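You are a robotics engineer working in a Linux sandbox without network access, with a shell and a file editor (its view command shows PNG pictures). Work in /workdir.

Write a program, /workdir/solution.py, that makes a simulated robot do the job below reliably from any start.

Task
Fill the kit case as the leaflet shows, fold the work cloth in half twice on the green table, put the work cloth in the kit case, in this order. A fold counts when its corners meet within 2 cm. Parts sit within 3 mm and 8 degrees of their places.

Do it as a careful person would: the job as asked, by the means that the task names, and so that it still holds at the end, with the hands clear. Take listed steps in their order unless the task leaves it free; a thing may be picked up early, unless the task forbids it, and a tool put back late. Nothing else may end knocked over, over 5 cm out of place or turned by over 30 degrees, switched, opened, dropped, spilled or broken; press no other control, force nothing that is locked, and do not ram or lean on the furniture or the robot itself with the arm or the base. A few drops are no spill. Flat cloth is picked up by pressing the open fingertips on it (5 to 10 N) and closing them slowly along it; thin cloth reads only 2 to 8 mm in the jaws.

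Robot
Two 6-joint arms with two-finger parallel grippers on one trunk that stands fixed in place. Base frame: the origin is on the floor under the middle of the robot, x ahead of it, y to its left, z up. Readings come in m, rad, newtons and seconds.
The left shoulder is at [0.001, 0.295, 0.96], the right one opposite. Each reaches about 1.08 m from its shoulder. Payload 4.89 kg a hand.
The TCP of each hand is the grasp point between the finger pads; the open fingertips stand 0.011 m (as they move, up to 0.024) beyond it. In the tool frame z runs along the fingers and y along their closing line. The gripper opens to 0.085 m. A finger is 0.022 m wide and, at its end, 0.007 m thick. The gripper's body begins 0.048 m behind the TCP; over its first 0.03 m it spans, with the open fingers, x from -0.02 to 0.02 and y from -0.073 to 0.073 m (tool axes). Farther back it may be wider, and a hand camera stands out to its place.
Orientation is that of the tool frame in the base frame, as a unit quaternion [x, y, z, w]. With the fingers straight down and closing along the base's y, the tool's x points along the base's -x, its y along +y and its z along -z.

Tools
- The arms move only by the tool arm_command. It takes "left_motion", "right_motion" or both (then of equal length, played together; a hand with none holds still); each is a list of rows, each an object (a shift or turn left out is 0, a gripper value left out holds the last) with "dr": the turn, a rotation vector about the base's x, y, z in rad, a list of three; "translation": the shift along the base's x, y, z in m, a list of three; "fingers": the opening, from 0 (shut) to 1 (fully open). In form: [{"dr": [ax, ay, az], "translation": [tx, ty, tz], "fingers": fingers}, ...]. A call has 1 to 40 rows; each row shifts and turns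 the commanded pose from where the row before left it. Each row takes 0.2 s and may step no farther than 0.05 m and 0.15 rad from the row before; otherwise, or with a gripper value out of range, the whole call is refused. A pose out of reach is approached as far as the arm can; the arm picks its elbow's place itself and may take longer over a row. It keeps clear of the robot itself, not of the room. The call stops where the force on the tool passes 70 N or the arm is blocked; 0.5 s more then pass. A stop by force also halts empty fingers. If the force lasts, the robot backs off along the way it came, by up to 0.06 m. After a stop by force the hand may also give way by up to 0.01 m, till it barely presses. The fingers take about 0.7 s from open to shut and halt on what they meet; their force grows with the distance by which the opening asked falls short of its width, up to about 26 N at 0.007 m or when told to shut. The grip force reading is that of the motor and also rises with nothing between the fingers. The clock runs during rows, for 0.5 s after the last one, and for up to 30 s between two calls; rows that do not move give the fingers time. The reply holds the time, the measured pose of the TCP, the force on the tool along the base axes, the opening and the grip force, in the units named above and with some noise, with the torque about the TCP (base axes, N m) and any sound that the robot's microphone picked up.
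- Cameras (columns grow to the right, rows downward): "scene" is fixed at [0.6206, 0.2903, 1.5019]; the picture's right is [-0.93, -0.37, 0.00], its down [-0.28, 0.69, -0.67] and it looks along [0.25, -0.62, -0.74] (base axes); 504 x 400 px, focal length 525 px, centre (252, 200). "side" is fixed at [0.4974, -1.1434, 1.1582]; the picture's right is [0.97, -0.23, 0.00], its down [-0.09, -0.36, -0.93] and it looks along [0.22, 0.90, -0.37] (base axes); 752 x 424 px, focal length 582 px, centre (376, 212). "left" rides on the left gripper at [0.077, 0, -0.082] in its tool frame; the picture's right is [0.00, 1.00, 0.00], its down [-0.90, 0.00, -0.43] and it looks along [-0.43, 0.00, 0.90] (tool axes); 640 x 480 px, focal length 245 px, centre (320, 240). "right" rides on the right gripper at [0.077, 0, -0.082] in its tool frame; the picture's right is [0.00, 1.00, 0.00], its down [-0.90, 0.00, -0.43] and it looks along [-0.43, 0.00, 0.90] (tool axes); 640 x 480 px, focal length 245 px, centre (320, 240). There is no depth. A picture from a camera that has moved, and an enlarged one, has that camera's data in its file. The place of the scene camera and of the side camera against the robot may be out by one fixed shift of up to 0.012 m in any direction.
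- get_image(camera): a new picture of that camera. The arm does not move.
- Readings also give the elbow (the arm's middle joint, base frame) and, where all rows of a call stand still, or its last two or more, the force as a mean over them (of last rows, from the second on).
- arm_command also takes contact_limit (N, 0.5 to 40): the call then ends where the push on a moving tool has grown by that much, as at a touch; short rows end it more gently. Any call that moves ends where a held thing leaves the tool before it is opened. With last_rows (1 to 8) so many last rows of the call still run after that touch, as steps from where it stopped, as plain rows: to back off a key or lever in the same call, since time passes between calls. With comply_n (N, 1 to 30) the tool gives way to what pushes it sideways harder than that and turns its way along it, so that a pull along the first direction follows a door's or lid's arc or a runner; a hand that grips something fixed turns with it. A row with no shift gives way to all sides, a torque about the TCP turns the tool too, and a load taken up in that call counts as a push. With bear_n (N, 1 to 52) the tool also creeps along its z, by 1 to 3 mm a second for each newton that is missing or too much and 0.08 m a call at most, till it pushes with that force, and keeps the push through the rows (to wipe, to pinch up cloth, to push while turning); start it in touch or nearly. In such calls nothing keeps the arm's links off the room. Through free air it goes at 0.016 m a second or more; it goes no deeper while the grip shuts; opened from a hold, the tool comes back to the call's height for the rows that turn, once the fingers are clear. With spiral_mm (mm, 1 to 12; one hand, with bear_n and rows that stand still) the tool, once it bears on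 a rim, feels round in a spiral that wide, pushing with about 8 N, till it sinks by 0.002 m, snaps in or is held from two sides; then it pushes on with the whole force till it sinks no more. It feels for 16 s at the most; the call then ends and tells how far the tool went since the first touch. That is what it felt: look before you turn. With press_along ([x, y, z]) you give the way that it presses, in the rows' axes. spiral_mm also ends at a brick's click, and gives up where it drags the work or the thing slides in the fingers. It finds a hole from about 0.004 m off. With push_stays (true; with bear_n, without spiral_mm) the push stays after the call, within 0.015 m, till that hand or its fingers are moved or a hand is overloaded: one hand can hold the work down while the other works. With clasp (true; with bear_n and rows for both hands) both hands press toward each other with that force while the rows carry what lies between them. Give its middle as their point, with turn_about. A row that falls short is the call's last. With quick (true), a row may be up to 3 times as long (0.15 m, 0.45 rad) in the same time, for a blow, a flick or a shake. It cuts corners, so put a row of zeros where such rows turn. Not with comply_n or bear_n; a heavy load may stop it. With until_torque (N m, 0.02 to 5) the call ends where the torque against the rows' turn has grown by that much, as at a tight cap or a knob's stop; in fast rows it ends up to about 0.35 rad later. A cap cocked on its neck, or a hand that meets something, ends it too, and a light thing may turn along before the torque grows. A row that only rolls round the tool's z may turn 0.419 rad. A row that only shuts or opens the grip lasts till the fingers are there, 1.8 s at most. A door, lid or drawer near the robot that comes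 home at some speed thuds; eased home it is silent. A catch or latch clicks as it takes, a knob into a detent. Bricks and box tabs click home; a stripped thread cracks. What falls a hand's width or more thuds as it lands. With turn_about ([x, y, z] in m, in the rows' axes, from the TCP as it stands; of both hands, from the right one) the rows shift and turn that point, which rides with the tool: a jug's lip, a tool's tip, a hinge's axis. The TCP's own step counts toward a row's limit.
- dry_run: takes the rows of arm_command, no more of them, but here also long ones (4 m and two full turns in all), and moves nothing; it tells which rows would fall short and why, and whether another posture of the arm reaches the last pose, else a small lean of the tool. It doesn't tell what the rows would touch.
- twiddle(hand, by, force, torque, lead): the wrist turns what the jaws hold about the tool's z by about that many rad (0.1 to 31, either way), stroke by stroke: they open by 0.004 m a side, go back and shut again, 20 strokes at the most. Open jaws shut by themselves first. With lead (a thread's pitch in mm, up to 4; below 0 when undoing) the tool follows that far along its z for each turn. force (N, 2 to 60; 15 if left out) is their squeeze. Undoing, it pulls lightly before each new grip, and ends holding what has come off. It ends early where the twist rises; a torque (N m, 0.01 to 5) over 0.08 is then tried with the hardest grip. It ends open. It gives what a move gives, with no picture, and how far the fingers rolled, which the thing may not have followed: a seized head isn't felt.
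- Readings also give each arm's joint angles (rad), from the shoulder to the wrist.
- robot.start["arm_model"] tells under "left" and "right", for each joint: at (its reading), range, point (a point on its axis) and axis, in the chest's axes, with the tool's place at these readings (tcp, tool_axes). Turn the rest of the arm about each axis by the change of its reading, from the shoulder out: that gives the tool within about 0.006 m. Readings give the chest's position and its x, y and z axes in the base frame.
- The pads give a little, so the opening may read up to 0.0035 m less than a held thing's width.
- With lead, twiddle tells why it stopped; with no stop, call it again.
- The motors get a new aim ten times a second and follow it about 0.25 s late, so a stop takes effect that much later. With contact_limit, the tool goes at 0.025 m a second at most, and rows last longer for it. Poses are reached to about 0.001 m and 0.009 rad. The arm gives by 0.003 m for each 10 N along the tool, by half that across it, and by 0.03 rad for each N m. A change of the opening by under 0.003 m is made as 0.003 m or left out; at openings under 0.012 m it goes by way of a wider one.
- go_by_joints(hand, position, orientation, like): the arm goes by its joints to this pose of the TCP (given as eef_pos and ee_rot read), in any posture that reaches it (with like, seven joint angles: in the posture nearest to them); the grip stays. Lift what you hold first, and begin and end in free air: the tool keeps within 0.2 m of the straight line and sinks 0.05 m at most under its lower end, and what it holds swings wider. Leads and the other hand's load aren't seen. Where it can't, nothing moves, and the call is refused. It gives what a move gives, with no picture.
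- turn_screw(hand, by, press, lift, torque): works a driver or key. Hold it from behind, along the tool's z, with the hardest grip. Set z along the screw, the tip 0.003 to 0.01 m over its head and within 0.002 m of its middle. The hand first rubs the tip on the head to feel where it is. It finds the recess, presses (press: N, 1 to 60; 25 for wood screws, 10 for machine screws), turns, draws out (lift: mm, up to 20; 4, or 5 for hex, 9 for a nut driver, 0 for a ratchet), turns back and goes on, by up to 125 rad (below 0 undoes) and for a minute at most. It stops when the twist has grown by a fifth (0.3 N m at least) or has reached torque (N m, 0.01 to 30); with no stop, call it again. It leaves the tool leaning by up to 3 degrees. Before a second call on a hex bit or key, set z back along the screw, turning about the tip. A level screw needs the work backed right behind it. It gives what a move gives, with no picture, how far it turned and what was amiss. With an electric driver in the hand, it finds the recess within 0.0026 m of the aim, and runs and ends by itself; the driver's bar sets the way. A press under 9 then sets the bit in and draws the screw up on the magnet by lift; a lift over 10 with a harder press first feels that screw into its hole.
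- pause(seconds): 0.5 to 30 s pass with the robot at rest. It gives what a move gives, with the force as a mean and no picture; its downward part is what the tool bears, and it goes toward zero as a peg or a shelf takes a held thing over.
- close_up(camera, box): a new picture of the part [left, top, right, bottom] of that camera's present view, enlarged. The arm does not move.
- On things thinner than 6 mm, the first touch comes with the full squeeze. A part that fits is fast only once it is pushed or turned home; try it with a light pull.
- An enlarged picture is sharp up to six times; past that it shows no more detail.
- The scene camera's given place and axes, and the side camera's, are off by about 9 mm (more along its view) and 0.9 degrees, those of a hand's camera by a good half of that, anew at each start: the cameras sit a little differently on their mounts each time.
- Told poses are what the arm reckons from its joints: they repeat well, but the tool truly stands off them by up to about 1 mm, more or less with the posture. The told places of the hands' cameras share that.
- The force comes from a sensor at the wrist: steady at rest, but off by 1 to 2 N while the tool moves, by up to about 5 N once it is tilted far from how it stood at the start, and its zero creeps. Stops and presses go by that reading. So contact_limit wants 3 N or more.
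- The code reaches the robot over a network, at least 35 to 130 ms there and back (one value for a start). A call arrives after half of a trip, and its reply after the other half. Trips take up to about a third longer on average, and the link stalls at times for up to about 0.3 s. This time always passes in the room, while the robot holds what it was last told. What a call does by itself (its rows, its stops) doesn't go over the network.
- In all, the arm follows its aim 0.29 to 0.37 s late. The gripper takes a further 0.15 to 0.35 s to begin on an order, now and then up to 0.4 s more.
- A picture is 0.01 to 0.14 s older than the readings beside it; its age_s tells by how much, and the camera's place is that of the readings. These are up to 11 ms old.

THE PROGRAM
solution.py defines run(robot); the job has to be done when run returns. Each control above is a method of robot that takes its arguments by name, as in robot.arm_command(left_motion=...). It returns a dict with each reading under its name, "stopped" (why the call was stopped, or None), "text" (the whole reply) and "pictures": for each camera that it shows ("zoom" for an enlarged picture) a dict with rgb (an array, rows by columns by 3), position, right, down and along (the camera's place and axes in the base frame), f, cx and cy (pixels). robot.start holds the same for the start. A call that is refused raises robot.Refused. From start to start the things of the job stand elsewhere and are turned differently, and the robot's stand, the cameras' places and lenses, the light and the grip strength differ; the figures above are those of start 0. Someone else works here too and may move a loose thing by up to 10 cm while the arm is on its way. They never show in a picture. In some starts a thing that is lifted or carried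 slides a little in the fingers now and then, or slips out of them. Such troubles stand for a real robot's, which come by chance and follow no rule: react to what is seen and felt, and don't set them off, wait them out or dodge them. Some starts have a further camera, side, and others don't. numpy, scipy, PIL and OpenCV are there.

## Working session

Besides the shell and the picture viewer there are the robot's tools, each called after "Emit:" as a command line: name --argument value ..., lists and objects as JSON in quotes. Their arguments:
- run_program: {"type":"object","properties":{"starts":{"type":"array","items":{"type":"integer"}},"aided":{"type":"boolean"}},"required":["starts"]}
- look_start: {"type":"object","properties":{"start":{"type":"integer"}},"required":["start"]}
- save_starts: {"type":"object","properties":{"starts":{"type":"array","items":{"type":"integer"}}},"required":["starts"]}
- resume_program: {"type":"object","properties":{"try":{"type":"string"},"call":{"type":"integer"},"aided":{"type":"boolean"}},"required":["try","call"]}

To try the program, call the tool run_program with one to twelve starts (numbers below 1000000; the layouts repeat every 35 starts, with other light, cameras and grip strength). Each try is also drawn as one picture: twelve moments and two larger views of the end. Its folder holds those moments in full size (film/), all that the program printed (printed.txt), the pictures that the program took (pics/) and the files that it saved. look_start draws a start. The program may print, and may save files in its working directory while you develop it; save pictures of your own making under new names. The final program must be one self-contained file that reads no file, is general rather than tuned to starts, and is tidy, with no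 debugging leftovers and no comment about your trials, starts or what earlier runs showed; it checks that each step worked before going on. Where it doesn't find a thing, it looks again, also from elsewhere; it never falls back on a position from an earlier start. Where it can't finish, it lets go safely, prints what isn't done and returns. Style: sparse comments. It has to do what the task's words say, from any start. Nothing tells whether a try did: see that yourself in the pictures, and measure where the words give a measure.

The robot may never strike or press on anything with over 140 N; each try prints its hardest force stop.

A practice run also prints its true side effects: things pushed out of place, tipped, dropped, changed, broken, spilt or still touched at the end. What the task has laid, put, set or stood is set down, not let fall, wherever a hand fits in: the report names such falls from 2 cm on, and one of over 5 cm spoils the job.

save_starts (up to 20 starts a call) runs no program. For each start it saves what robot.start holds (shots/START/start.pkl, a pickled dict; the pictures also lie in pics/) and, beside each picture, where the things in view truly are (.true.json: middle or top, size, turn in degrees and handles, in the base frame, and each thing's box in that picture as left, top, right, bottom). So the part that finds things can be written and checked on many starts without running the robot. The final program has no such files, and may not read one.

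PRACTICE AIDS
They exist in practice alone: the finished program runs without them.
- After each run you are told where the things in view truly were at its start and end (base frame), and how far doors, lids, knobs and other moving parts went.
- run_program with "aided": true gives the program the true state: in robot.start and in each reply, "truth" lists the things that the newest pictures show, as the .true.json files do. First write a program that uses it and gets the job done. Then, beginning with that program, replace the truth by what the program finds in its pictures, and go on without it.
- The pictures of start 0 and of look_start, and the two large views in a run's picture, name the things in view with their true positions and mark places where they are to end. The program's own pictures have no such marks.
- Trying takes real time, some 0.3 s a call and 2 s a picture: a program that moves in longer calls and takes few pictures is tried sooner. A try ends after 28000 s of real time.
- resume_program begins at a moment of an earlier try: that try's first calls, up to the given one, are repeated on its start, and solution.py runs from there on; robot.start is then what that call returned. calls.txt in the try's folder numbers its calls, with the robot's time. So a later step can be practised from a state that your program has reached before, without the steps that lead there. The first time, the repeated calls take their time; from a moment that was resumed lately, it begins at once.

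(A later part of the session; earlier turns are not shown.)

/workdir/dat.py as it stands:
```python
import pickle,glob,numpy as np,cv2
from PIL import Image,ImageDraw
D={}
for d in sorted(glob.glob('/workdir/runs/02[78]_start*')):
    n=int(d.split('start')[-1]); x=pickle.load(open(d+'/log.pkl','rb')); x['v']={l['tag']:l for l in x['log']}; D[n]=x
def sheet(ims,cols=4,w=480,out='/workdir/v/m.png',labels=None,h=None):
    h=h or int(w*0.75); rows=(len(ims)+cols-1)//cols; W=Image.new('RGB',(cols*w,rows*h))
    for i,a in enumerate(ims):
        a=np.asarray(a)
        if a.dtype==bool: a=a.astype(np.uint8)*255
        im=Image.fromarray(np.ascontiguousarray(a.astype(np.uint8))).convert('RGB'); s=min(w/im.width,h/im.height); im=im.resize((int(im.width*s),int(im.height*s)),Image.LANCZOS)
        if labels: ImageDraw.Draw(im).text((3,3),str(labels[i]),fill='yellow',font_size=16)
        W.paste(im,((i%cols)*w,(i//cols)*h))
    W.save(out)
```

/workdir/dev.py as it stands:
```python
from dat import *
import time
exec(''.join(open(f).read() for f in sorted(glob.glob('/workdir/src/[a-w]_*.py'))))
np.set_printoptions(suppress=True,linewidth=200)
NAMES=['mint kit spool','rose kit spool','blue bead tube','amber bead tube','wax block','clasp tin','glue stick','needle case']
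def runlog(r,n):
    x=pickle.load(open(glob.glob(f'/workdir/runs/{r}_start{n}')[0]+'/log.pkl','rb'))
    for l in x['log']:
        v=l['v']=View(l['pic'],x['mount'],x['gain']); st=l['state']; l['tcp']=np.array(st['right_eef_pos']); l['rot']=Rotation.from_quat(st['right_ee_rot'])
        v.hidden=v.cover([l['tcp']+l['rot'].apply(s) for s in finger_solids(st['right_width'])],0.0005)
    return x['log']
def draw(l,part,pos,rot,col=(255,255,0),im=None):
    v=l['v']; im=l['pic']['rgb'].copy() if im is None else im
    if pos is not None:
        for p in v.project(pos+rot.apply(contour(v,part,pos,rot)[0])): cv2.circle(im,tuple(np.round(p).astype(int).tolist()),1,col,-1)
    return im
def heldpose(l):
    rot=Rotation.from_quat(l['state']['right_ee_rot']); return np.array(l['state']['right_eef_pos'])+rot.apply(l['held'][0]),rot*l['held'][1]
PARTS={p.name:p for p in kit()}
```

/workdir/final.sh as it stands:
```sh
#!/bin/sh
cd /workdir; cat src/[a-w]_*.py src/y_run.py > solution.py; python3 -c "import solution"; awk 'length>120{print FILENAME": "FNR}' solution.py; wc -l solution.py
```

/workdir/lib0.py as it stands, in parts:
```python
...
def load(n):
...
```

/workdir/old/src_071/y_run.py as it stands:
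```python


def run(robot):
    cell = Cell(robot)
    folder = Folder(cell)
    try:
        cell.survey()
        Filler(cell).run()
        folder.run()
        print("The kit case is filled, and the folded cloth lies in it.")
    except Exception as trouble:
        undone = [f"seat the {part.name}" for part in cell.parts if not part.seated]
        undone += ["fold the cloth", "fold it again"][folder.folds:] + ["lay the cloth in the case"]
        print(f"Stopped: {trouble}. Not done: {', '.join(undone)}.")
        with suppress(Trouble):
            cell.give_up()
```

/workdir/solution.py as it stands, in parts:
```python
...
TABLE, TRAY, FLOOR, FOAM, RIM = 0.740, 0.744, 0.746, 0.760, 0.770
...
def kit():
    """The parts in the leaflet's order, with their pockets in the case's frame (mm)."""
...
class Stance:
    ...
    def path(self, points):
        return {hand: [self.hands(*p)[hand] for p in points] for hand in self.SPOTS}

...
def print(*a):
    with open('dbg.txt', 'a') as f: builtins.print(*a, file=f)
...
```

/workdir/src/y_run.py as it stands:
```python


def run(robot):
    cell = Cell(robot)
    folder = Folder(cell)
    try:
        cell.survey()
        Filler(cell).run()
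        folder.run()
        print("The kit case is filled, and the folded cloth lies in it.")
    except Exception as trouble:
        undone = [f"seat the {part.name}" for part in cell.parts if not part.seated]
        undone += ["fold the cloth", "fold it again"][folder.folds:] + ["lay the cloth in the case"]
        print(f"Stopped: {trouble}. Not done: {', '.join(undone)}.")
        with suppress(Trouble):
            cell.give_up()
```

Emit:
run_program --starts '[1,2,3,4,5,6]' --aided true

```text
start 1: the program ran to its end; ended at 315 s after 233 calls; force stops 0; side effects: none; picture: runs/074_start1/film.png
truly, at the start (base frame, m): kit case middle [0.78, -0.268, 0.755], turned -96.0 degrees; amber bead tube middle [0.797, -0.079, 0.772], turned -85.0 degrees; rose kit spool middle [0.733, -0.084, 0.766], turned -85.0 degrees; mint kit spool middle [0.791, -0.013, 0.766], turned -85.0 degrees; blue bead tube middle [0.728, -0.018, 0.772], turned -85.0 degrees; clasp tin middle [0.661, -0.089, 0.759], turned -85.0 degrees; needle case middle [0.855, -0.074, 0.77], turned -85.0 degrees; glue stick middle [0.849, -0.008, 0.775], turned -85.0 degrees; wax block middle [0.656, -0.022, 0.76], turned 5.0 degrees; work cloth middle [0.752, -0.542, 0.741], its own corners [[0.64, -0.387, 0.741], [0.598, -0.644, 0.741], [0.857, -0.69, 0.741], [0.898, -0.433, 0.741]], 100% lying open; green table top [0.9, -0.095, 0.74], turned -90.0 degrees; kit case top [0.844, -0.275, 0.746], turned -96.0 degrees; goods tray middle [0.748, -0.05, 0.746], turned -85.0 degrees; teal t-shirt middle [0.757, 0.267, 0.762], its own corners (two of the hem, then the upper outer ends) [[0.706, 0.26, 0.745], [0.725, 0.269, 0.742], [0.795, 0.21, 0.741], [0.673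, 0.345, 0.741]], the middle of its top edge [0.805, 0.311, 0.742], 23% lying open
truly, at the end (base frame, m): kit case middle [0.782, -0.268, 0.755], turned -97.0 degrees; amber bead tube middle [0.797, -0.079, 0.772], turned -85.0 degrees; rose kit spool middle [0.733, -0.084, 0.766], turned -85.0 degrees; mint kit spool middle [0.716, -0.286, 0.768], turned -92.0 degrees; blue bead tube middle [0.728, -0.018, 0.772], turned -85.0 degrees; clasp tin middle [0.665, -0.187, 0.77], turned -93.0 degrees; needle case middle [0.855, -0.074, 0.77], turned -85.0 degrees; glue stick middle [0.849, -0.008, 0.775], turned -85.0 degrees; wax block middle [0.651, -0.321, 0.769], turned -98.0 degrees; work cloth middle [0.752, -0.542, 0.741], its own corners [[0.64, -0.387, 0.741], [0.598, -0.644, 0.741], [0.857, -0.69, 0.741], [0.898, -0.433, 0.741]], 100% lying open; green table top [0.9, -0.095, 0.74], turned -90.0 degrees; kit case top [0.845, -0.275, 0.746], turned -97.0 degrees; goods tray middle [0.748, -0.05, 0.746], turned -85.0 degrees; kit leaflet middle [1.122, -0.22, 0.873], turned -90.0 degrees; teal t-shirt middle [0.757, 0.267, 0.762], its own corners (two of the hem, then the upper outer ends) [[0.706, 0.26, 0.745], [0.725, 0.269, 0.742], [0.795, 0.21, 0.741], [0.673, 0.345, 0.741]], the middle of its top edge [0.805, 0.311, 0.742], 23% lying open
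wax block True [ 0.   2.3 -7. ] tilt 27; clasp tin True [ 2.7  1.8 -9. ] tilt 31; mint spool True [1.1 0.4 0. ] tilt 0;

start 2: the program ran to its end; ended at 161 s after 117 calls; force stops 0; side effects: none; picture: runs/074_start2/film.png
truly, at the start (base frame, m): kit case middle [0.787, -0.156, 0.755], turned -85.0 degrees; amber bead tube middle [0.833, 0.022, 0.772], turned -89.0 degrees; rose kit spool middle [0.769, 0.02, 0.766], turned -89.0 degrees; mint kit spool middle [0.831, 0.088, 0.766], turned -89.0 degrees; blue bead tube middle [0.767, 0.086, 0.772], turned -89.0 degrees; clasp tin middle [0.697, 0.019, 0.759], turned -89.0 degrees; needle case middle [0.891, 0.023, 0.77], turned -89.0 degrees; glue stick middle [0.889, 0.089, 0.775], turned -89.0 degrees; wax block middle [0.695, 0.086, 0.76], turned 1.0 degrees; work cloth middle [0.732, -0.448, 0.741], its own corners [[0.61, -0.301, 0.741], [0.586, -0.56, 0.741], [0.847, -0.588, 0.741], [0.872, -0.329, 0.741]], 100% lying open; green table top [0.9, 0.005, 0.74], turned -90.0 degrees; kit case top [0.851, -0.15, 0.746], turned -85.0 degrees; goods tray middle [0.786, 0.053, 0.746], turned -89.0 degrees; calculator middle [0.45, -0.73, 0.81], turned 174.0 degrees; teal t-shirt middle [0.757, 0.367, 0.762], its own corners (two of the hem, then the upper outer ends) [[0.706, 0.36, 0.745], [0.725, 0.369, 0.742], [0.795, 0.31, 0.741], [0.673, 0.445, 0.741]], the middle of its top edge [0.805, 0.411, 0.742], 23% lying open
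truly, at the end (base frame, m): kit case middle [0.787, -0.156, 0.755], turned -85.0 degrees; amber bead tube middle [0.833, 0.022, 0.772], turned -89.0 degrees; rose kit spool middle [0.769, 0.02, 0.766], turned -89.0 degrees; mint kit spool middle [0.734, -0.179, 0.775], turned -65.0 degrees; blue bead tube middle [0.767, 0.086, 0.772], turned -89.0 degrees; clasp tin middle [0.659, -0.099, 0.761], turned -84.0 degrees; needle case middle [0.891, 0.023, 0.77], turned -89.0 degrees; glue stick middle [0.889, 0.089, 0.775], turned -89.0 degrees; wax block middle [0.671, -0.234, 0.762], turned -84.0 degrees; work cloth middle [0.732, -0.448, 0.741], its own corners [[0.61, -0.301, 0.741], [0.586, -0.56, 0.741], [0.847, -0.588, 0.741], [0.872, -0.329, 0.741]], 100% lying open; green table top [0.9, 0.005, 0.74], turned -90.0 degrees; kit case top [0.851, -0.15, 0.746], turned -85.0 degrees; goods tray middle [0.786, 0.053, 0.746], turned -89.0 degrees; kit leaflet middle [1.077, -0.095, 0.873], turned -93.0 degrees; teal t-shirt middle [0.757, 0.367, 0.762], its own corners (two of the hem, then the upper outer ends) [[0.706, 0.36, 0.745], [0.725, 0.369, 0.742], [0.795, 0.31, 0.741], [0.673, 0.445, 0.741]], the middle of its top edge [0.805, 0.411, 0.742], 23% lying open
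wax block True [ 0.7 -0.4  0. ] tilt 0; clasp tin True [ 0.  -1.6  0. ] tilt 0; mint spool False [-5.6 -9.1 -7. ] tilt 65;

start 3: the program ran to its end; ended at 314 s after 221 calls; force stops 0; side effects: none; picture: runs/074_start3/film.png
truly, at the start (base frame, m): kit case middle [0.789, -0.151, 0.755], turned -95.0 degrees; amber bead tube middle [0.804, 0.019, 0.772], turned -90.0 degrees; rose kit spool middle [0.74, 0.019, 0.766], turned -90.0 degrees; mint kit spool middle [0.804, 0.085, 0.766], turned -90.0 degrees; blue bead tube middle [0.74, 0.085, 0.772], turned -90.0 degrees; clasp tin middle [0.668, 0.021, 0.759], turned -90.0 degrees; needle case middle [0.862, 0.019, 0.77], turned -90.0 degrees; glue stick middle [0.862, 0.085, 0.775], turned -90.0 degrees; wax block middle [0.668, 0.088, 0.76], turned 0.0 degrees; work cloth middle [0.748, -0.417, 0.741], its own corners [[0.607, -0.289, 0.741], [0.619, -0.549, 0.741], [0.881, -0.54, 0.741], [0.869, -0.28, 0.741]], 100% lying open; green table top [0.9, 0.005, 0.74], turned -90.0 degrees; kit case top [0.853, -0.157, 0.746], turned -95.0 degrees; goods tray middle [0.758, 0.052, 0.746], turned -90.0 degrees; calculator middle [0.45, -0.73, 0.81], turned 174.0 degrees; rubber stamp middle [0.48, -0.85, 0.839], turned -172.0 degrees; teal t-shirt middle [0.758, 0.367, 0.762], its own corners (two of the hem, then the upper outer ends) [[0.706, 0.36, 0.745], [0.725, 0.368, 0.742], [0.795, 0.309, 0.741], [0.673, 0.445, 0.741]], the middle of its top edge [0.805, 0.411, 0.742], 23% lying open
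truly, at the end (base frame, m): kit case middle [0.79, -0.149, 0.755], turned -96.0 degrees; amber bead tube middle [0.804, 0.019, 0.772], turned -90.0 degrees; rose kit spool middle [0.74, 0.019, 0.766], turned -90.0 degrees; mint kit spool middle [0.721, -0.159, 0.776], turned -112.0 degrees; blue bead tube middle [0.74, 0.085, 0.772], turned -90.0 degrees; clasp tin middle [0.674, -0.066, 0.771], turned -96.0 degrees; needle case middle [0.862, 0.019, 0.77], turned -90.0 degrees; glue stick middle [0.862, 0.085, 0.775], turned -90.0 degrees; wax block middle [0.661, -0.204, 0.762], turned -96.0 degrees; work cloth middle [0.748, -0.417, 0.741], its own corners [[0.607, -0.289, 0.741], [0.619, -0.549, 0.741], [0.881, -0.54, 0.741], [0.869, -0.28, 0.741]], 100% lying open; green table top [0.9, 0.005, 0.74], turned -90.0 degrees; kit case top [0.853, -0.156, 0.746], turned -96.0 degrees; goods tray middle [0.758, 0.052, 0.746], turned -90.0 degrees; kit leaflet middle [1.1, 0.018, 0.873], turned -95.0 degrees; teal t-shirt middle [0.758, 0.367, 0.762], its own corners (two of the hem, then the upper outer ends) [[0.706, 0.36, 0.745], [0.725, 0.368, 0.742], [0.795, 0.309, 0.741], [0.673, 0.445, 0.741]], the middle of its top edge [0.805, 0.411, 0.742], 23% lying open
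wax block True [0.8 0.3 0. ] tilt 0; clasp tin False [  1.5  -3.2 -10. ] tilt 27; mint spool False [ 5.6 -9.8 -8. ] tilt 56;

start 4: the program ran to its end; ended at 360 s after 240 calls; force stops 0; side effects: none; picture: runs/074_start4/film.png
truly, at the start (base frame, m): kit case middle [0.748, -0.143, 0.755], turned -92.0 degrees; amber bead tube middle [0.801, 0.017, 0.772], turned -90.0 degrees; rose kit spool middle [0.737, 0.017, 0.766], turned -90.0 degrees; mint kit spool middle [0.801, 0.083, 0.766], turned -90.0 degrees; blue bead tube middle [0.737, 0.083, 0.772], turned -90.0 degrees; clasp tin middle [0.665, 0.018, 0.759], turned -90.0 degrees; needle case middle [0.859, 0.017, 0.77], turned -90.0 degrees; glue stick middle [0.859, 0.083, 0.775], turned -90.0 degrees; wax block middle [0.665, 0.085, 0.76], turned 0.0 degrees; work cloth middle [0.775, -0.455, 0.741], its own corners [[0.651, -0.31, 0.741], [0.631, -0.569, 0.741], [0.892, -0.593, 0.741], [0.913, -0.334, 0.741]], 100% lying open; green table top [0.9, 0.005, 0.74], turned -90.0 degrees; kit case top [0.812, -0.145, 0.746], turned -92.0 degrees; goods tray middle [0.755, 0.05, 0.746], turned -90.0 degrees; calculator middle [0.45, -0.73, 0.81], turned 174.0 degrees; teal t-shirt middle [0.757, 0.367, 0.762], its own corners (two of the hem, then the upper outer ends) [[0.706, 0.36, 0.745], [0.725, 0.369, 0.742], [0.795, 0.31, 0.741], [0.673, 0.445, 0.741]], the middle of its top edge [0.805, 0.411, 0.742], 23% lying open
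truly, at the end (base frame, m): kit case middle [0.8, -0.113, 0.755], turned -91.0 degrees; amber bead tube middle [0.802, 0.025, 0.772], turned -92.0 degrees; rose kit spool middle [0.738, 0.027, 0.766], turned -91.0 degrees; mint kit spool middle [0.658, -0.191, 0.791], turned -48.0 degrees; blue bead tube middle [0.74, 0.093, 0.772], turned -91.0 degrees; clasp tin middle [0.676, -0.045, 0.769], turned -88.0 degrees; needle case middle [0.86, 0.024, 0.77], turned -92.0 degrees; glue stick middle [0.862, 0.09, 0.775], turned -92.0 degrees; wax block middle [0.676, -0.178, 0.762], turned -91.0 degrees; work cloth middle [0.775, -0.455, 0.741], its own corners [[0.651, -0.31, 0.741], [0.631, -0.569, 0.741], [0.892, -0.593, 0.741], [0.913, -0.334, 0.741]], 100% lying open; green table top [0.9, 0.005, 0.74], turned -90.0 degrees; kit case top [0.864, -0.115, 0.746], turned -91.0 degrees; goods tray middle [0.757, 0.06, 0.746], turned -92.0 degrees; kit leaflet middle [1.064, -0.139, 0.873], turned -94.0 degrees; teal t-shirt middle [0.757, 0.367, 0.762], its own corners (two of the hem, then the upper outer ends) [[0.706, 0.36, 0.745], [0.725, 0.369, 0.742], [0.795, 0.31, 0.741], [0.673, 0.445, 0.741]], the middle of its top edge [0.805, 0.411, 0.742], 23% lying open
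wax block True [0.3 0.5 0. ] tilt 0; clasp tin False [ 2.7  1.9 -8. ] tilt 27; mint spool False [ 60.1  40.7 -23. ] tilt 112;

start 5: the program ran to its end; ended at 191 s after 159 calls; force stops 0; side effects: none; picture: runs/074_start5/film.png
truly, at the start (base frame, m): kit case middle [0.75, -0.205, 0.755], turned -95.0 degrees; amber bead tube middle [0.787, -0.031, 0.772], turned -91.0 degrees; rose kit spool middle [0.723, -0.029, 0.766], turned -91.0 degrees; mint kit spool middle [0.788, 0.035, 0.766], turned -91.0 degrees; blue bead tube middle [0.724, 0.037, 0.772], turned -91.0 degrees; clasp tin middle [0.651, -0.027, 0.759], turned -91.0 degrees; needle case middle [0.845, -0.031, 0.77], turned -91.0 degrees; glue stick middle [0.846, 0.035, 0.775], turned -91.0 degrees; wax block middle [0.652, 0.04, 0.76], turned -1.0 degrees; work cloth middle [0.825, -0.493, 0.741], its own corners [[0.713, -0.338, 0.741], [0.672, -0.595, 0.741], [0.93, -0.64, 0.741], [0.972, -0.384, 0.741]], 100% lying open; green table top [0.9, -0.045, 0.74], turned -90.0 degrees; kit case top [0.814, -0.211, 0.746], turned -95.0 degrees; goods tray middle [0.742, 0.003, 0.746], turned -91.0 degrees; teal t-shirt middle [0.757, 0.317, 0.762], its own corners (two of the hem, then the upper outer ends) [[0.706, 0.31, 0.745], [0.725, 0.319, 0.742], [0.795, 0.26, 0.741], [0.673, 0.395, 0.741]], the middle of its top edge [0.805, 0.361, 0.742], 23% lying open
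truly, at the end (base frame, m): kit case middle [0.75, -0.205, 0.755], turned -95.0 degrees; amber bead tube middle [0.787, -0.031, 0.772], turned -91.0 degrees; rose kit spool middle [0.723, -0.029, 0.766], turned -91.0 degrees; mint kit spool middle [0.688, -0.236, 0.775], turned -129.0 degrees; blue bead tube middle [0.724, 0.037, 0.772], turned -91.0 degrees; clasp tin middle [0.635, -0.127, 0.772], turned -99.0 degrees; needle case middle [0.845, -0.031, 0.77], turned -91.0 degrees; glue stick middle [0.846, 0.035, 0.775], turned -91.0 degrees; wax block middle [0.622, -0.261, 0.762], turned -95.0 degrees; work cloth middle [0.825, -0.493, 0.741], its own corners [[0.713, -0.338, 0.741], [0.672, -0.595, 0.741], [0.93, -0.64, 0.741], [0.972, -0.384, 0.741]], 100% lying open; green table top [0.9, -0.045, 0.74], turned -90.0 degrees; kit case top [0.814, -0.211, 0.746], turned -95.0 degrees; goods tray middle [0.742, 0.003, 0.746], turned -91.0 degrees; kit leaflet middle [1.094, -0.177, 0.873], turned -93.0 degrees; teal t-shirt middle [0.757, 0.317, 0.762], its own corners (two of the hem, then the upper outer ends) [[0.706, 0.31, 0.745], [0.725, 0.319, 0.742], [0.795, 0.26, 0.741], [0.673, 0.395, 0.741]], the middle of its top edge [0.805, 0.361, 0.742], 23% lying open
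wax block True [-0.   1.4  0. ] tilt 0; clasp tin False [ -1.8   1.7 -11. ] tilt 51; mint spool False [-1.9 11.2 -7. ] tilt 67;

start 6: the program ran to its end; ended at 295 s after 230 calls; force stops 0; side effects: none; picture: runs/074_start6/film.png
truly, at the start (base frame, m): kit case middle [0.791, -0.212, 0.755], turned -98.0 degrees; amber bead tube middle [0.816, -0.031, 0.772], turned -91.0 degrees; rose kit spool middle [0.752, -0.03, 0.766], turned -91.0 degrees; mint kit spool middle [0.817, 0.035, 0.766], turned -91.0 degrees; blue bead tube middle [0.753, 0.036, 0.772], turned -91.0 degrees; clasp tin middle [0.68, -0.027, 0.759], turned -91.0 degrees; needle case middle [0.874, -0.032, 0.77], turned -91.0 degrees; glue stick middle [0.875, 0.034, 0.775], turned -91.0 degrees; wax block middle [0.681, 0.04, 0.76], turned -1.0 degrees; work cloth middle [0.766, -0.481, 0.741], its own corners [[0.633, -0.345, 0.741], [0.629, -0.605, 0.741], [0.892, -0.613, 0.741], [0.896, -0.352, 0.741]], 100% lying open; green table top [0.9, -0.045, 0.74], turned -90.0 degrees; kit case top [0.854, -0.221, 0.746], turned -98.0 degrees; goods tray middle [0.77, 0.003, 0.746], turned -91.0 degrees; teal t-shirt middle [0.757, 0.317, 0.762], its own corners (two of the hem, then the upper outer ends) [[0.706, 0.31, 0.745], [0.725, 0.319, 0.742], [0.795, 0.26, 0.741], [0.673, 0.395, 0.741]], the middle of its top edge [0.805, 0.361, 0.742], 23% lying open; calculator middle [0.45, -0.78, 0.81], turned 174.0 degrees
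truly, at the end (base frame, m): kit case middle [0.785, -0.209, 0.755], turned -97.0 degrees; amber bead tube middle [0.816, -0.031, 0.772], turned -91.0 degrees; rose kit spool middle [0.752, -0.03, 0.766], turned -91.0 degrees; mint kit spool middle [0.703, -0.226, 0.776], turned -98.0 degrees; blue bead tube middle [0.753, 0.036, 0.772], turned -91.0 degrees; clasp tin middle [0.668, -0.127, 0.77], turned -96.0 degrees; needle case middle [0.874, -0.032, 0.77], turned -91.0 degrees; glue stick middle [0.875, 0.034, 0.775], turned -91.0 degrees; wax block middle [0.654, -0.261, 0.762], turned -97.0 degrees; work cloth middle [0.766, -0.481, 0.741], its own corners [[0.633, -0.345, 0.741], [0.629, -0.605, 0.741], [0.892, -0.613, 0.741], [0.896, -0.352, 0.741]], 100% lying open; green table top [0.9, -0.045, 0.74], turned -90.0 degrees; kit case top [0.848, -0.217, 0.746], turned -97.0 degrees; goods tray middle [0.77, 0.003, 0.746], turned -91.0 degrees; kit leaflet middle [1.105, -0.17, 0.873], turned -91.0 degrees; teal t-shirt middle [0.757, 0.317, 0.762], its own corners (two of the hem, then the upper outer ends) [[0.706, 0.31, 0.745], [0.725, 0.319, 0.742], [0.795, 0.26, 0.741], [0.673, 0.395, 0.741]], the middle of its top edge [0.805, 0.361, 0.742], 23% lying open
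wax block True [0.8 0.1 0. ] tilt 0; clasp tin False [ 2.2 -0.6 -9. ] tilt 28; mint spool False [16.8 -2.4 -8. ] tilt 90;
```

```bash
cd /workdir && for s in 1 2 5; do echo "== $s"; grep -v "case True\|stop: touch" runs/074_start$s/dbg.txt | cut -c1-170 | head -75; done; for s in 3 4 6; do echo "== $s"; grep "INJECT\|landed\|SLIDE\|search\|press\|Leaving" runs/074_start$s/dbg.txt | cut -c1-170; done
```

```text
== 1
mount [-0.9 -0.6 -7.9] case [ 0.7805 -0.267 ] -6.4
wax block [24]
   spot 0.03 True [-0.8  0.2  0. ] tilt 0
   confirm True [-0.6  0.4  0. ] tilt 0 share 0.99
  pick True w 23.9 [-0.   0.  42.5] [5. 0. 0.] -90
   held 0.26 [-0.3 -0.  -0.7] tilt 1 w 23.9
INJECT drop [-0.8  5.9] 0.03
   landed [ 0.5  2.  -7. ] tilt 27
   search [ 3.1 -1.2] z -2.0 [ 3.4  0.5 -9. ] tilt 27
  place False
  press False dz 11.9 [ 0.4  2.5 -7. ] tilt 27
wax block [52]
   spot 0.03 True [-0.4 -1.8  7. ] tilt 27
   confirm True [-0.3 -2.4  7. ] tilt 27 share 0.71
  pick True w 23.9 [ 0.7 -0.  26.3] [83.  0.  0.] 90
   SLIDE -6.0
   held 0.35 [-0.7 -2.8  0.6] tilt 27 w 23.9
   [72] stop: None [0.4 1.  6.2] ['the right tool went since the first touch: [0.0024, -0.0011, -0.0021]']
   seat True [ 2.8 -1.6  7.9] [0.4 1.  6.2] calls 6
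  place False
  press False dz 11.9 [-0.5  2.4 -7. ] tilt 26
wax block [80]
   spot 0.03 True [-0.1  3.8 -9. ] tilt 26
   confirm True [-0.2  4.1 -9. ] tilt 26 share 0.76
  pick True w 23.9 [-0.1 -0.  51.7] [84.  0.  0.] 90
   held 0.43 [ 1.   4.3 -8.5] tilt 27 w 23.9
   seat True [-0.6  0.8 -1.7] [0.9 0.3 1.1] calls 4
   sits True [-0.6  0.7  0. ] 0.54 [ 0.   2.3 -7. ] tilt 27
  place True
clasp tin [103]
   spot 0.03 True [ 0.5 -0.   0. ] tilt 0
   confirm True [0.3 0.1 0. ] tilt 0 share 0.86
  pick True w 41.8 [-0.4  0.  38.3] [94.  0.  0.] 90
   held 0.71 [0.4 0.6 0. ] tilt 0 w 41.8
INJECT drop [2.8 0.9] 0.03
   landed [ 3.   2.1 -9. ] tilt 29
   search [-3.1 -4.4] z 14.0 [-0.6 -1.9  5. ] tilt 29
  place False
  press False dz 15.5 [ 1.8  2.4 -8. ] tilt 26
clasp tin [131]
   spot 0.03 True [ -3.6   5.6 -10. ] tilt 26
   confirm True [ -3.7   5.9 -10. ] tilt 26 share 0.69
  pick True w 42.5 [ 0.5 -0.  54.4] [83.  0.  0.] 90
   held 0.46 [-1.3  6.  -9.6] tilt 26 w 42.5
   seat True [-0.2  0.   3.7] [-1.2  0.5  0.9] calls 5
   sits False [ 0.1 -2.5  0. ] 0.46 [ 2.5  1.7 -9. ] tilt 31
   sits True [-1.5 -1.5  0. ] 0.54 [ 2.7  1.8 -9. ] tilt 31
  place True
mint spool [158]
   spot 0.03 False [42.1 35.6  0. ] tilt 0
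   search [  2.6 241. ] z -2.0 [0.2 1.3 0. ] tilt 0
   spot 0.03 True [0.3 0.6 0. ] tilt 0
   confirm True [0.2 0.8 0. ] tilt 0 share 0.88
  pick True w 28.8 [-0.6 -0.  48.3] [94.  0.  0.] 90
   held 0.36 [0.3 0.3 0. ] tilt 0 w 28.8
INJECT drop [-1.   1.1] -0.008
   landed [-1.1  4.4 -8. ] tilt 13
   search [ 0.9 -7.1] z 14.0 [-1.  -2.7  6. ] tilt 13
  place False
  press False dz 9.9 [-0.2  0.8  0. ] tilt 0
mint spool [207]
   spot 0.03 True [ 0.6  1.6 -2. ] tilt 0
   spot 0.03 True [ 1.   0.2 -2. ] tilt 0
   confirm True [ 1.4  0.4 -2. ] tilt 0 share 0.49
  pick True w 28.8 [-1.1  0.  48.5] [8. 0. 0.] 15
   held 0.36 [ 1.4 -0.3 -2.3] tilt 0 w 28.8
   seat True [ 0.  -0.1 -1.9] [-0.7 -0.1  1.3] calls 4
   sits True [-0.3  0.4  0. ] 0.75 [1.1 0.4 0. ] tilt 0
  place True
== 2
mount [4.8 0.3 0.7] case [ 0.7878 -0.1563] 5.5
wax block [24]
   spot 0.03 True [ 0.6 -0.5  0. ] tilt 0
   confirm True [ 0.5 -0.2  0. ] tilt 0 share 0.92
  pick True w 24.0 [-0.   0.  41.7] [2. 0. 0.] -90
INJECT slide 0.010161329573249663
   SLIDE -10.0
   held 0.46 [ 0.6 -0.4 -0.1] tilt 0 w 24.0
   seat True [-0.   0.1 -0.2] [0.1 0.  1.2] calls 4
   sits True [ 0.5 -0.1  0. ] 0.78 [ 0.7 -0.4  0. ] tilt 0
  place True
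clasp tin [50]
   spot 0.03 True [ 0.9 -1.2  0. ] tilt 0
   confirm True [ 0.5 -0.9  0. ] tilt 0 share 0.86
  pick True w 42.0 [-0.8  0.  37.8] [91.  0.  0.] 90
   held 0.69 [ 0.5 -1.4  0.5] tilt 0 w 42.0
INJECT drop [-0.  0.] 0.0
   landed [-0.1 -1.3  0. ] tilt 0
   search [1.5 0.3] z -2.0 [ 1.4 -0.8 -2. ] tilt 0
  place False
  press True dz -0.4 [ 0.  -1.6  0. ] tilt 0
mint spool [79]
   spot 0.03 True [ 0.8 -0.9  0. ] tilt 0
   confirm True [ 0.3 -1.4  0. ] tilt 0 share 0.84
  pick True w 28.7 [ 3.6  0.  48.4] [46.  0.  9.] 45
   held 0.38 [-0.1 -0.7  0.5] tilt 1 w 28.7
INJECT drop [-5.3 -2.8] -0.008
   landed [-5.6 -9.1 -7. ] tilt 65
Leaving the mint spool for later: the mint spool could not be found.
== 5
mount [-1.2  0.1  2.1] case [ 0.75   -0.2037] -4.8
wax block [24]
   spot 0.03 True [-0.6  0.9  0. ] tilt 0
   confirm True [-0.9  0.8  0. ] tilt 0 share 0.99
  pick True w 24.1 [ 1.4  0.  42.1] [-1.  0.  0.] -90
   held 0.17 [-0.6  1.2  0.2] tilt 1 w 24.1
INJECT drop [-1.3  0.7] -0.008
   landed [-0.2  1.   0. ] tilt 0
   search [0.8 0.9] z -2.0 [ 0.6  1.8 -2. ] tilt 0
  place False
  press True dz -0.5 [-0.   1.4  0. ] tilt 0
clasp tin [53]
   spot 0.03 True [-0.4  0.3  0. ] tilt 0
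   confirm True [-0.1  0.3  0. ] tilt 0 share 0.86
  pick True w 42.0 [ 0.1  0.  37.1] [89.  0.  0.] 90
   held 0.43 [0.1 0.  0.5] tilt 0 w 42.0
INJECT drop [-3.   0.5] -0.008
   landed [ -1.8   1.  -11. ] tilt 51
   search [6.  1.4] z 14.0 [4.3 1.8 3. ] tilt 51
  place False
  press False dz 20.4 [ -1.8   1.7 -11. ] tilt 51
clasp tin [96]
   spot 0.03 True [18.3 -3.2  3. ] tilt 51
   spot 0.03 False [18.3 -3.2  3. ] tilt 51
Leaving the clasp tin for later: the clasp tin could not be found.
mint spool [121]
   spot 0.03 True [0.1 1.2 0. ] tilt 0
   confirm True [-0.1  1.2  0. ] tilt 0 share 0.76
  pick True w 28.7 [-0.1  0.  48.6] [44.  0.  0.] 45
   held 0.47 [ 0.1  1.1 -1.7] tilt 0 w 28.7
INJECT drop [-0.4  6. ] -0.008
   landed [-1.9 11.2 -7. ] tilt 67
Leaving the mint spool for later: the mint spool could not be found.
== 3
INJECT slide 0.009575536910906079
   SLIDE -12.0
INJECT drop [-1.8 -5.7] -0.008
   landed [  0.2  -3.4 -10. ] tilt 32
   search [2.4 7.9] z 14.0 [3.3 4.3 4. ] tilt 32
  press False dz 14.8 [  1.7  -3.  -10. ] tilt 29
   search [1.6 7.3] z 14.0 [4.1 4.1 4. ] tilt 29
   search [3.6 6.9] z -2.0 [  6.    3.5 -12. ] tilt 29
   search [3.3 6.4] z -2.0 [  5.6   3.1 -12. ] tilt 29
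   search [3.2 6.3] z -2.0 [  5.5   3.  -12. ] tilt 29
   search [3.7 6.6] z -2.0 [  6.1   3.2 -12. ] tilt 29
  press False dz 14.7 [  1.8  -3.4 -10. ] tilt 28
   search [3.3 7.3] z -2.0 [  5.9   3.5 -12. ] tilt 28
   search [3.3 7. ] z -2.0 [  5.8   3.3 -12. ] tilt 28
   search [3.8 7.7] z -2.0 [  6.4   3.8 -12. ] tilt 28
   search [3.6 7.4] z -2.0 [  6.2   3.5 -12. ] tilt 28
   search [3.6 7.5] z -2.0 [  6.2   3.7 -12. ] tilt 28
  press False dz 14.1 [  1.5  -3.2 -10. ] tilt 27
   search [-2.9  5.5] z 14.0 [-0.8  2.6  4. ] tilt 27
   search [4.2 7.2] z -2.0 [  6.4   3.6 -12. ] tilt 27
   search [3.6 6.8] z -2.0 [  5.8   3.2 -12. ] tilt 27
   search [3.7 7.2] z -2.0 [  5.9   3.6 -12. ] tilt 27
   search [4.1 7.2] z -2.0 [  6.3   3.5 -12. ] tilt 27
INJECT drop [-0.3 -1.5] 0.0
   landed [ 5.6 -9.8 -8. ] tilt 56
Leaving the mint spool for later: the mint spool could not be found.
== 4
INJECT slide 0.008502212910425454
   SLIDE -10.0
INJECT drop [4.6 3.9] 0.0
   landed [  2.4   2.2 -10. ] tilt 37
   search [-0.9 -6.9] z -2.0 [  1.3  -4.7 -12. ] tilt 37
  press False dz 18.5 [  2.5   2.5 -10. ] tilt 36
  press False dz 17.1 [ 1.4  4.7 -8. ] tilt 31
   search [-6.9 -7.4] z 14.0 [-5.7 -2.5  6. ] tilt 31
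   search [-3.2 -8.2] z -2.0 [ -2.   -3.4 -10. ] tilt 31
  press False dz 15.6 [ 2.7  1.9 -8. ] tilt 27
INJECT drop [3.5 4.9] -0.008
   landed [ 7.1  5.3 -9. ] tilt 35
   search [-11.2 -13.6] z -2.0 [ -4.5  -8.  -11. ] tilt 35
Leaving the mint spool for later: the mint spool could not be found.
== 6
INJECT drop [ 2.6 -1.5] -0.008
   landed [ -2.4   2.9 -16. ] tilt 0
   search [ 2.7 -2.7] z 14.0 [-0.1 -0.2 -2. ] tilt 0
  press False dz 16.0 [ -2.5   2.6 -16. ] tilt 0
INJECT drop [ 1.5 -0.1] -0.008
   landed [  1.8  -0.3 -10. ] tilt 39
   search [-6.5  0.4] z 14.0 [-4.6  0.9  4. ] tilt 39
  press False dz 18.5 [  1.9  -0.6 -10. ] tilt 36
   search [-6.4  1. ] z 14.0 [-4.3  1.3  4. ] tilt 36
   search [-6.5  3.9] z 14.0 [-4.   4.2  4. ] tilt 36
  press False dz 17.8 [  2.3  -0.6 -10. ] tilt 31
  press False dz 17.1 [ 2.2 -0.6 -9. ] tilt 28
INJECT drop [1.5 0.3] 0.0
   landed [16.8 -2.4 -8. ] tilt 90
Leaving the mint spool for later: the mint spool could not be found.
```

```bash
cd /workdir && cp solution.py /tmp/dev.py && ./final.sh && cat > t48.py <<'E'
import pickle,glob,sys,numpy as np,os
from solution import *
NAMES = dict(zip([p.name for p in kit()], ['mint kit spool','rose kit spool','blue bead tube','amber bead tube','wax block','clasp tin','glue stick','needle case']))
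P={p.name:p for p in kit()}
for d in sorted(glob.glob('runs/0[3-7]*_*')):
    if not os.path.exists(d+'/log.pkl') or d[5:8]=='074': continue
    x=pickle.load(open(d+'/log.pkl','rb')); R={}
    for l in x['log']:
        if not l['tag'].startswith('place') or not l.get('held'): continue
        name=l['tag'][6:]; st=l['state']; tcp=np.array(st['right_eef_pos']); hand=Rotation.from_quat(st['right_ee_rot'])
        if name not in NAMES or NAMES[name] not in l['T']: continue
        pos=tcp+hand.apply(l['held'][0]); t=l['T'][NAMES[name]]
        R.setdefault(name,[]).append((l['n'],round((pos[2]-FOAM)*1e3),round((t['centre'][2]-P[name].height/2-pos[2])*1e3,1),t['tilt']))
    for n,r in R.items():
        if min(v[2] for v in r)<-1.7: print(d[5:],n,[(a,b,float(c),e) for a,b,c,e in r])
E
python3 t48.py; sed -n 140,150p runs/054_start57/calls.txt; python3 - <<'E'
import pickle
x=pickle.load(open('/workdir/runs/054_start57/log.pkl','rb'))
for l in x['log']:
    if 134<l['n']<156: print(l['n'],l['tag'],l['T']['clasp tin']['centre'],l['T']['clasp tin']['yaw'],l['state']['right_eef_pos'],l['state']['right_width'])
E
```

```text
1452 solution.py
031_start0 needle case [(154, 12, -0.3, 0), (163, 136, -149.9, 0)]
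032_start18 needle case [(160, 16, 0.1, 0), (169, 134, -148.2, 0)]
032_start2 needle case [(166, 16, -0.2, 0), (175, 136, -149.8, 0)]
032_start33 needle case [(166, 16, -0.0, 0), (172, 2, 0.1, 0), (178, 135, -149.1, 0)]
032_start5 needle case [(166, 16, 0.7, 0), (172, -1, 0.8, 0), (178, 134, -147.8, 0)]
034_start1 mint spool [(35, 61, 0.7, 0), (38, 23, 0.3, 0), (46, 75, -89.2, 0)]
034_start1 rose spool [(57, 62, 0.4, 0), (60, 22, -0.1, 0), (68, 75, -88.8, 0)]
034_start1 blue bead tube [(79, 62, 0.3, 0), (82, 22, -0.4, 1), (90, 53, -66.7, 0)]
034_start1 amber bead tube [(101, 61, -0.1, 0), (104, 22, 0.8, 0), (112, 74, -88.4, 0)]
034_start1 wax block [(123, 62, 0.1, 0), (126, 22, -0.1, 0), (136, 80, -94.4, 0)]
034_start1 clasp tin [(147, 61, -0.1, 0), (150, 23, 0.3, 0), (158, 86, -100.3, 0)]
034_start1 glue stick [(169, 62, 0.4, 0), (172, 22, -0.4, 0), (182, 79, -93.4, 0)]
034_start1 needle case [(193, 62, -0.1, 0), (196, 22, -0.1, 0), (204, 71, -85.2, 0), (207, 131, -144.5, 0)]
035_start10 mint spool [(37, 62, 0.4, 0), (40, 22, 0.7, 0), (48, 76, -90.2, 0)]
035_start10 rose spool [(61, 62, 3.4, 0), (64, 22, 2.8, 0), (72, 75, -89.0, 0)]
035_start10 blue bead tube [(85, 62, 0.1, 0), (88, 22, 0.2, 1), (96, 75, -89.0, 0)]
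035_start10 amber bead tube [(109, 61, -0.2, 0), (112, 23, 0.5, 0), (120, 74, -87.5, 0)]
035_start10 wax block [(133, 63, -2.6, 1), (136, 21, -2.4, 1), (144, 82, -96.3, 0)]
035_start10 clasp tin [(157, 62, -0.0, 0), (160, 22, -0.1, 0), (168, 86, -99.8, 0)]
035_start10 glue stick [(181, 62, 0.2, 1), (184, 22, 0.4, 0), (194, 73, -87.4, 0)]
035_start10 needle case [(207, 62, 0.0, 0), (210, 22, 0.1, 0), (218, 74, -88.5, 0), (221, 134, -148.1, 0)]
035_start11 mint spool [(37, 62, 0.2, 0), (40, 22, 0.6, 0), (48, 76, -89.9, 0)]
035_start11 rose spool [(61, 62, 0.5, 0), (64, 23, -0.5, 0), (72, 76, -89.9, 0)]
035_start11 blue bead tube [(85, 62, 0.5, 1), (88, 22, -0.4, 1), (96, 75, -88.6, 0)]
035_start11 amber bead tube [(109, 62, 0.5, 0), (112, 22, -0.4, 0), (120, 74, -88.3, 0)]
035_start11 wax block [(133, 62, -0.1, 1), (136, 22, -0.1, 1), (144, 83, -96.5, 0)]
035_start11 clasp tin [(157, 62, 0.2, 0), (160, 23, -0.5, 0), (168, 86, -99.9, 0)]
035_start11 glue stick [(181, 62, 0.0, 0), (184, 22, 0.2, 1), (194, 74, -88.0, 0)]
035_start11 needle case [(207, 62, 0.3, 0), (210, 22, -0.2, 0), (218, 75, -88.6, 0), (221, 135, -148.9, 0)]
035_start12 mint spool [(37, 62, 0.3, 0), (40, 23, 0.5, 0), (48, 75, -88.8, 0)]
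035_start12 rose spool [(61, 62, 0.4, 0), (64, 22, 0.7, 0), (72, 76, -89.6, 0)]
035_start12 blue bead tube [(85, 62, -0.3, 0), (88, 22, -0.3, 1), (96, 76, -89.5, 0)]
035_start12 amber bead tube [(109, 61, -0.1, 1), (112, 23, -0.0, 1), (120, 74, -88.4, 0)]
035_start12 wax block [(133, 62, -0.5, 0), (136, 22, -0.2, 1), (144, 82, -96.3, 0)]
035_start12 clasp tin [(157, 62, 0.4, 0), (160, 22, -0.3, 1), (168, 86, -99.8, 0)]
035_start12 glue stick [(184, 62, -0.2, 0), (187, 22, -0.3, 1), (197, 75, -88.5, 0)]
035_start12 needle case [(210, 62, 0.3, 0), (213, 22, -0.2, 1), (221, 74, -88.3, 0), (224, 134, -148.0, 0)]
035_start3 mint spool [(57, 62, -0.2, 0), (60, 22, -0.1, 0), (68, 76, -90.0, 0)]
035_start3 rose spool [(81, 62, 0.4, 1), (84, 22, -0.0, 1), (92, 75, -88.7, 0)]
035_start3 blue bead tube [(105, 62, -0.4, 0), (108, 21, -0.4, 1), (116, 74, -88.2, 0)]
035_start3 amber bead tube [(129, 62, 0.5, 0), (132, 23, 0.4, 0), (140, 75, -88.5, 0)]
035_start3 wax block [(153, 61, -0.4, 1), (156, 23, 0.3, 1), (164, 81, -95.1, 0)]
035_start3 clasp tin [(177, 61, 0.6, 0), (180, 22, 0.8, 0), (190, 84, -97.5, 0)]
035_start3 glue stick [(203, 62, -0.3, 1), (206, 22, -0.2, 1), (216, 75, -89.0, 0)]
035_start3 needle case [(229, 62, -0.1, 0), (232, 22, 0.2, 0), (241, 75, -89.0, 0), (244, 135, -149.1, 0)]
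035_start4 mint spool [(37, 62, 0.2, 0), (40, 22, 0.8, 0), (50, 74, -88.5, 0)]
035_start4 rose spool [(63, 62, 0.3, 0), (66, 22, -0.1, 0), (76, 73, -87.2, 0)]
035_start4 blue bead tube [(89, 62, 0.3, 0), (92, 23, 0.3, 0), (100, 75, -88.7, 0)]
035_start4 amber bead tube [(113, 62, -0.1, 0), (116, 22, 0.3, 0), (126, 75, -89.3, 0)]
035_start4 wax block [(139, 62, 0.1, 0), (142, 22, -0.1, 0), (150, 81, -95.2, 0)]
035_start4 clasp tin [(163, 62, 0.2, 0), (166, 22, -0.3, 0), (174, 87, -100.8, 0)]
035_start4 glue stick [(187, 61, -0.3, 1), (190, 23, 0.3, 0), (200, 72, -86.4, 0)]
035_start4 needle case [(213, 61, 0.5, 0), (216, 22, -0.5, 0), (224, 75, -89.1, 0), (227, 135, -149.1, 0)]
035_start7 mint spool [(57, 62, -0.2, 0), (60, 22, 1.0, 0), (70, 75, -89.4, 0)]
035_start7 rose spool [(83, 61, 0.7, 0), (86, 22, 0.5, 0), (94, 75, -88.6, 0)]
035_start7 blue bead tube [(107, 62, 0.2, 0), (110, 22, 0.1, 0), (118, 75, -89.2, 0)]
035_start7 amber bead tube [(131, 62, 0.1, 0), (134, 22, -0.3, 0), (142, 76, -89.5, 0)]
035_start7 wax block [(155, 62, 0.2, 1), (158, 22, -0.4, 0), (166, 82, -95.8, 0)]
035_start7 clasp tin [(179, 62, 0.1, 0), (182, 22, 0.1, 0), (190, 87, -100.6, 0)]
035_start7 glue stick [(203, 62, 0.0, 0), (206, 22, -0.0, 0), (216, 75, -88.8, 0)]
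035_start7 needle case [(229, 61, -0.3, 0), (232, 23, 0.5, 0), (240, 74, -87.9, 0), (243, 133, -147.3, 0)]
035_start8 mint spool [(37, 62, 0.2, 0), (40, 22, -0.3, 0), (48, 76, -89.7, 0)]
035_start8 rose spool [(61, 62, 0.3, 0), (64, 22, -0.4, 0), (74, 74, -88.4, 0)]
035_start8 blue bead tube [(87, 62, 0.3, 0), (90, 22, 0.5, 0), (98, 74, -88.4, 0)]
035_start8 amber bead tube [(111, 62, -0.2, 1), (114, 22, 0.1, 0), (122, 75, -88.8, 0)]
035_start8 wax block [(135, 62, 0.5, 1), (138, 22, -0.0, 1), (146, 82, -96.1, 0)]
035_start8 clasp tin [(159, 61, -0.4, 0), (162, 22, -0.4, 1), (170, 86, -100.2, 0)]
035_start8 glue stick [(183, 62, -0.3, 0), (186, 22, -0.3, 0), (196, 73, -86.7, 0)]
035_start8 needle case [(209, 62, 0.2, 0), (212, 22, -0.2, 0), (220, 74, -88.0, 0), (223, 135, -148.7, 0)]
035_start9 mint spool [(37, 62, 0.2, 0), (40, 22, -0.0, 0), (48, 75, -89.0, 0)]
035_start9 rose spool [(61, 62, 2.2, 0), (64, 22, 2.2, 0), (72, 75, -88.7, 0)]
035_start9 blue bead tube [(85, 62, 0.4, 0), (88, 22, 0.2, 0), (96, 74, -87.9, 0)]
035_start9 amber bead tube [(109, 61, -0.2, 0), (112, 23, -0.0, 0), (120, 75, -88.5, 0)]
035_start9 wax block [(133, 62, -0.2, 0), (136, 22, 0.2, 0), (146, 80, -93.7, 0)]
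035_start9 clasp tin [(159, 61, -0.3, 0), (162, 22, 0.0, 0), (170, 86, -99.7, 0)]
035_start9 glue stick [(183, 62, -0.2, 0), (186, 22, 0.4, 0), (196, 73, -87.0, 0)]
035_start9 needle case [(209, 62, 0.5, 0), (212, 22, -0.3, 0), (220, 75, -88.9, 0), (223, 134, -148.1, 0)]
053_start20 mint spool [(35, 62, 0.4, 1), (38, 22, -0.2, 1), (46, 75, -88.7, 0)]
053_start20 rose spool [(57, 62, 2.4, 1), (60, 22, 1.6, 1), (68, 74, -88.4, 0)]
053_start20 blue bead tube [(79, 62, 0.1, 0), (82, 22, -0.3, 0), (90, 74, -88.3, 0)]
053_start20 amber bead tube [(101, 62, -0.2, 0), (104, 22, -0.3, 0), (112, 75, -88.9, 0)]
053_start20 wax block [(123, 62, -1.8, 1), (126, 22, -1.8, 1), (134, 82, -96.2, 0)]
053_start20 clasp tin [(145, 61, -0.2, 0), (148, 22, 0.5, 0), (156, 85, -99.1, 0)]
053_start20 glue stick [(170, 62, -0.3, 0), (173, 22, 0.1, 1), (183, 75, -88.6, 0)]
053_start20 needle case [(197, 61, -0.4, 0), (200, 23, 0.2, 0), (208, 73, -87.2, 0), (211, 267, -281.3, 0), (214, 208, -222.2, 0)]
053_start30 mint spool [(35, 62, 0.4, 0), (38, 23, 0.4, 0), (48, 74, -88.1, 0)]
053_start30 rose spool [(59, 61, -0.2, 0), (62, 23, 0.2, 0), (72, 75, -89.1, 0)]
053_start30 blue bead tube [(83, 62, 0.4, 0), (86, 22, -0.1, 0), (94, 74, -88.3, 0)]
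053_start30 amber bead tube [(105, 62, -0.7, 0), (108, 23, -0.5, 1), (116, 75, -88.6, 0)]
053_start30 wax block [(141, 62, -5.0, 1), (144, 22, -4.8, 2), (154, 80, -93.9, 0)]
053_start30 clasp tin [(165, 62, 0.2, 0), (168, 22, -0.2, 0), (176, 86, -100.5, 0)]
053_start30 glue stick [(187, 62, 0.1, 0), (190, 22, -0.1, 0), (200, 73, -86.9, 0)]
053_start30 needle case [(211, 62, -0.1, 1), (214, 21, 0.5, 0), (222, 74, -88.3, 0), (225, 269, -282.7, 0), (228, 208, -222.2, 0)]
053_start6 mint spool [(35, 62, -0.0, 0), (38, 22, -0.0, 0), (46, 75, -89.1, 0)]
053_start6 rose spool [(57, 62, 0.4, 0), (60, 22, 0.6, 1), (68, 75, -89.3, 0)]
053_start6 blue bead tube [(79, 62, 0.3, 0), (82, 22, -0.2, 0), (90, 75, -89.0, 0)]
053_start6 amber bead tube [(101, 62, 0.4, 0), (104, 23, 0.4, 1), (114, 72, -85.9, 0)]
053_start6 wax block [(125, 62, 0.2, 0), (128, 22, -0.0, 0), (136, 82, -95.9, 0)]
053_start6 clasp tin [(147, 62, 0.4, 0), (150, 23, 0.5, 0), (158, 87, -100.6, 0)]
053_start6 glue stick [(169, 62, 0.1, 0), (172, 22, 0.0, 0), (182, 74, -87.7, 0)]
053_start6 needle case [(193, 62, 0.3, 0), (196, 22, -0.2, 0), (204, 75, -88.9, 0), (207, 269, -282.8, 0), (210, 209, -222.8, 0)]
053_start7 mint spool [(35, 63, 0.5, 0), (38, 22, -0.0, 0), (46, 76, -90.2, 0)]
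053_start7 rose spool [(57, 62, 0.3, 1), (60, 22, 0.5, 1), (70, 75, -89.2, 0)]
053_start7 blue bead tube [(81, 62, -0.3, 0), (84, 22, 0.2, 0), (92, 74, -88.4, 0)]
053_start7 amber bead tube [(103, 62, 0.5, 0), (106, 22, 0.1, 0), (114, 74, -87.9, 0)]
053_start7 wax block [(125, 61, 0.8, 1), (128, 22, -0.4, 0), (136, 81, -94.6, 0)]
053_start7 clasp tin [(147, 62, -0.1, 0), (150, 22, 0.1, 0), (158, 86, -100.3, 0)]
053_start7 glue stick [(169, 62, 0.5, 0), (172, 22, 0.4, 0), (182, 74, -88.3, 0)]
053_start7 needle case [(193, 62, -0.3, 0), (196, 22, 0.3, 0), (206, 74, -87.6, 0), (209, 269, -282.9, 0), (212, 209, -223.1, 0)]
054_start57 clasp tin [(147, 62, -78.0, 0), (161, 61, -0.1, 1), (164, 23, -0.5, 0)]
055_start66 wax block [(123, 62, -2.9, 1), (126, 22, -2.9, 2)]
055_start71 clasp tin [(147, 62, -4.5, 0), (150, 22, -5.3, 0)]
063_start215 wax block [(128, 61, -3.5, 1), (131, 22, -3.2, 1)]
067_start233 clasp tin [(149, 62, -6.3, 2), (152, 22, -5.9, 2)]
140 197.0 s arm_command
141 198.9 s arm_command
142 199.9 s arm_command
143 200.1 s close_up
144 202.0 s arm_command
145 203.6 s arm_command
146 204.7 s arm_command
147 204.7 s close_up
148 208.2 s arm_command
149 209.3 s arm_command
150 209.4 s close_up
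136 place wax block [0.684, 0.025, 0.759] -96.0 [0.6487, -0.2311, 0.8835] 0.0289
139 pick clasp tin [0.684, 0.025, 0.759] -96.0 [0.6887, 0.0243, 0.8453] 0.0559
143 pick clasp tin [0.684, 0.025, 0.759] -96.0 [0.6849, 0.0242, 0.7815] 0.0559
147 place clasp tin [0.679, 0.025, 0.759] -96.0 [0.6706, -0.0183, 0.8597] 0.0341
150 place clasp tin [0.679, 0.025, 0.759] -96.0 [0.6703, -0.019, 0.9738] 0.0853
153 pick clasp tin [0.679, 0.025, 0.759] -96.0 [0.6794, 0.0238, 0.8447] 0.0564
```

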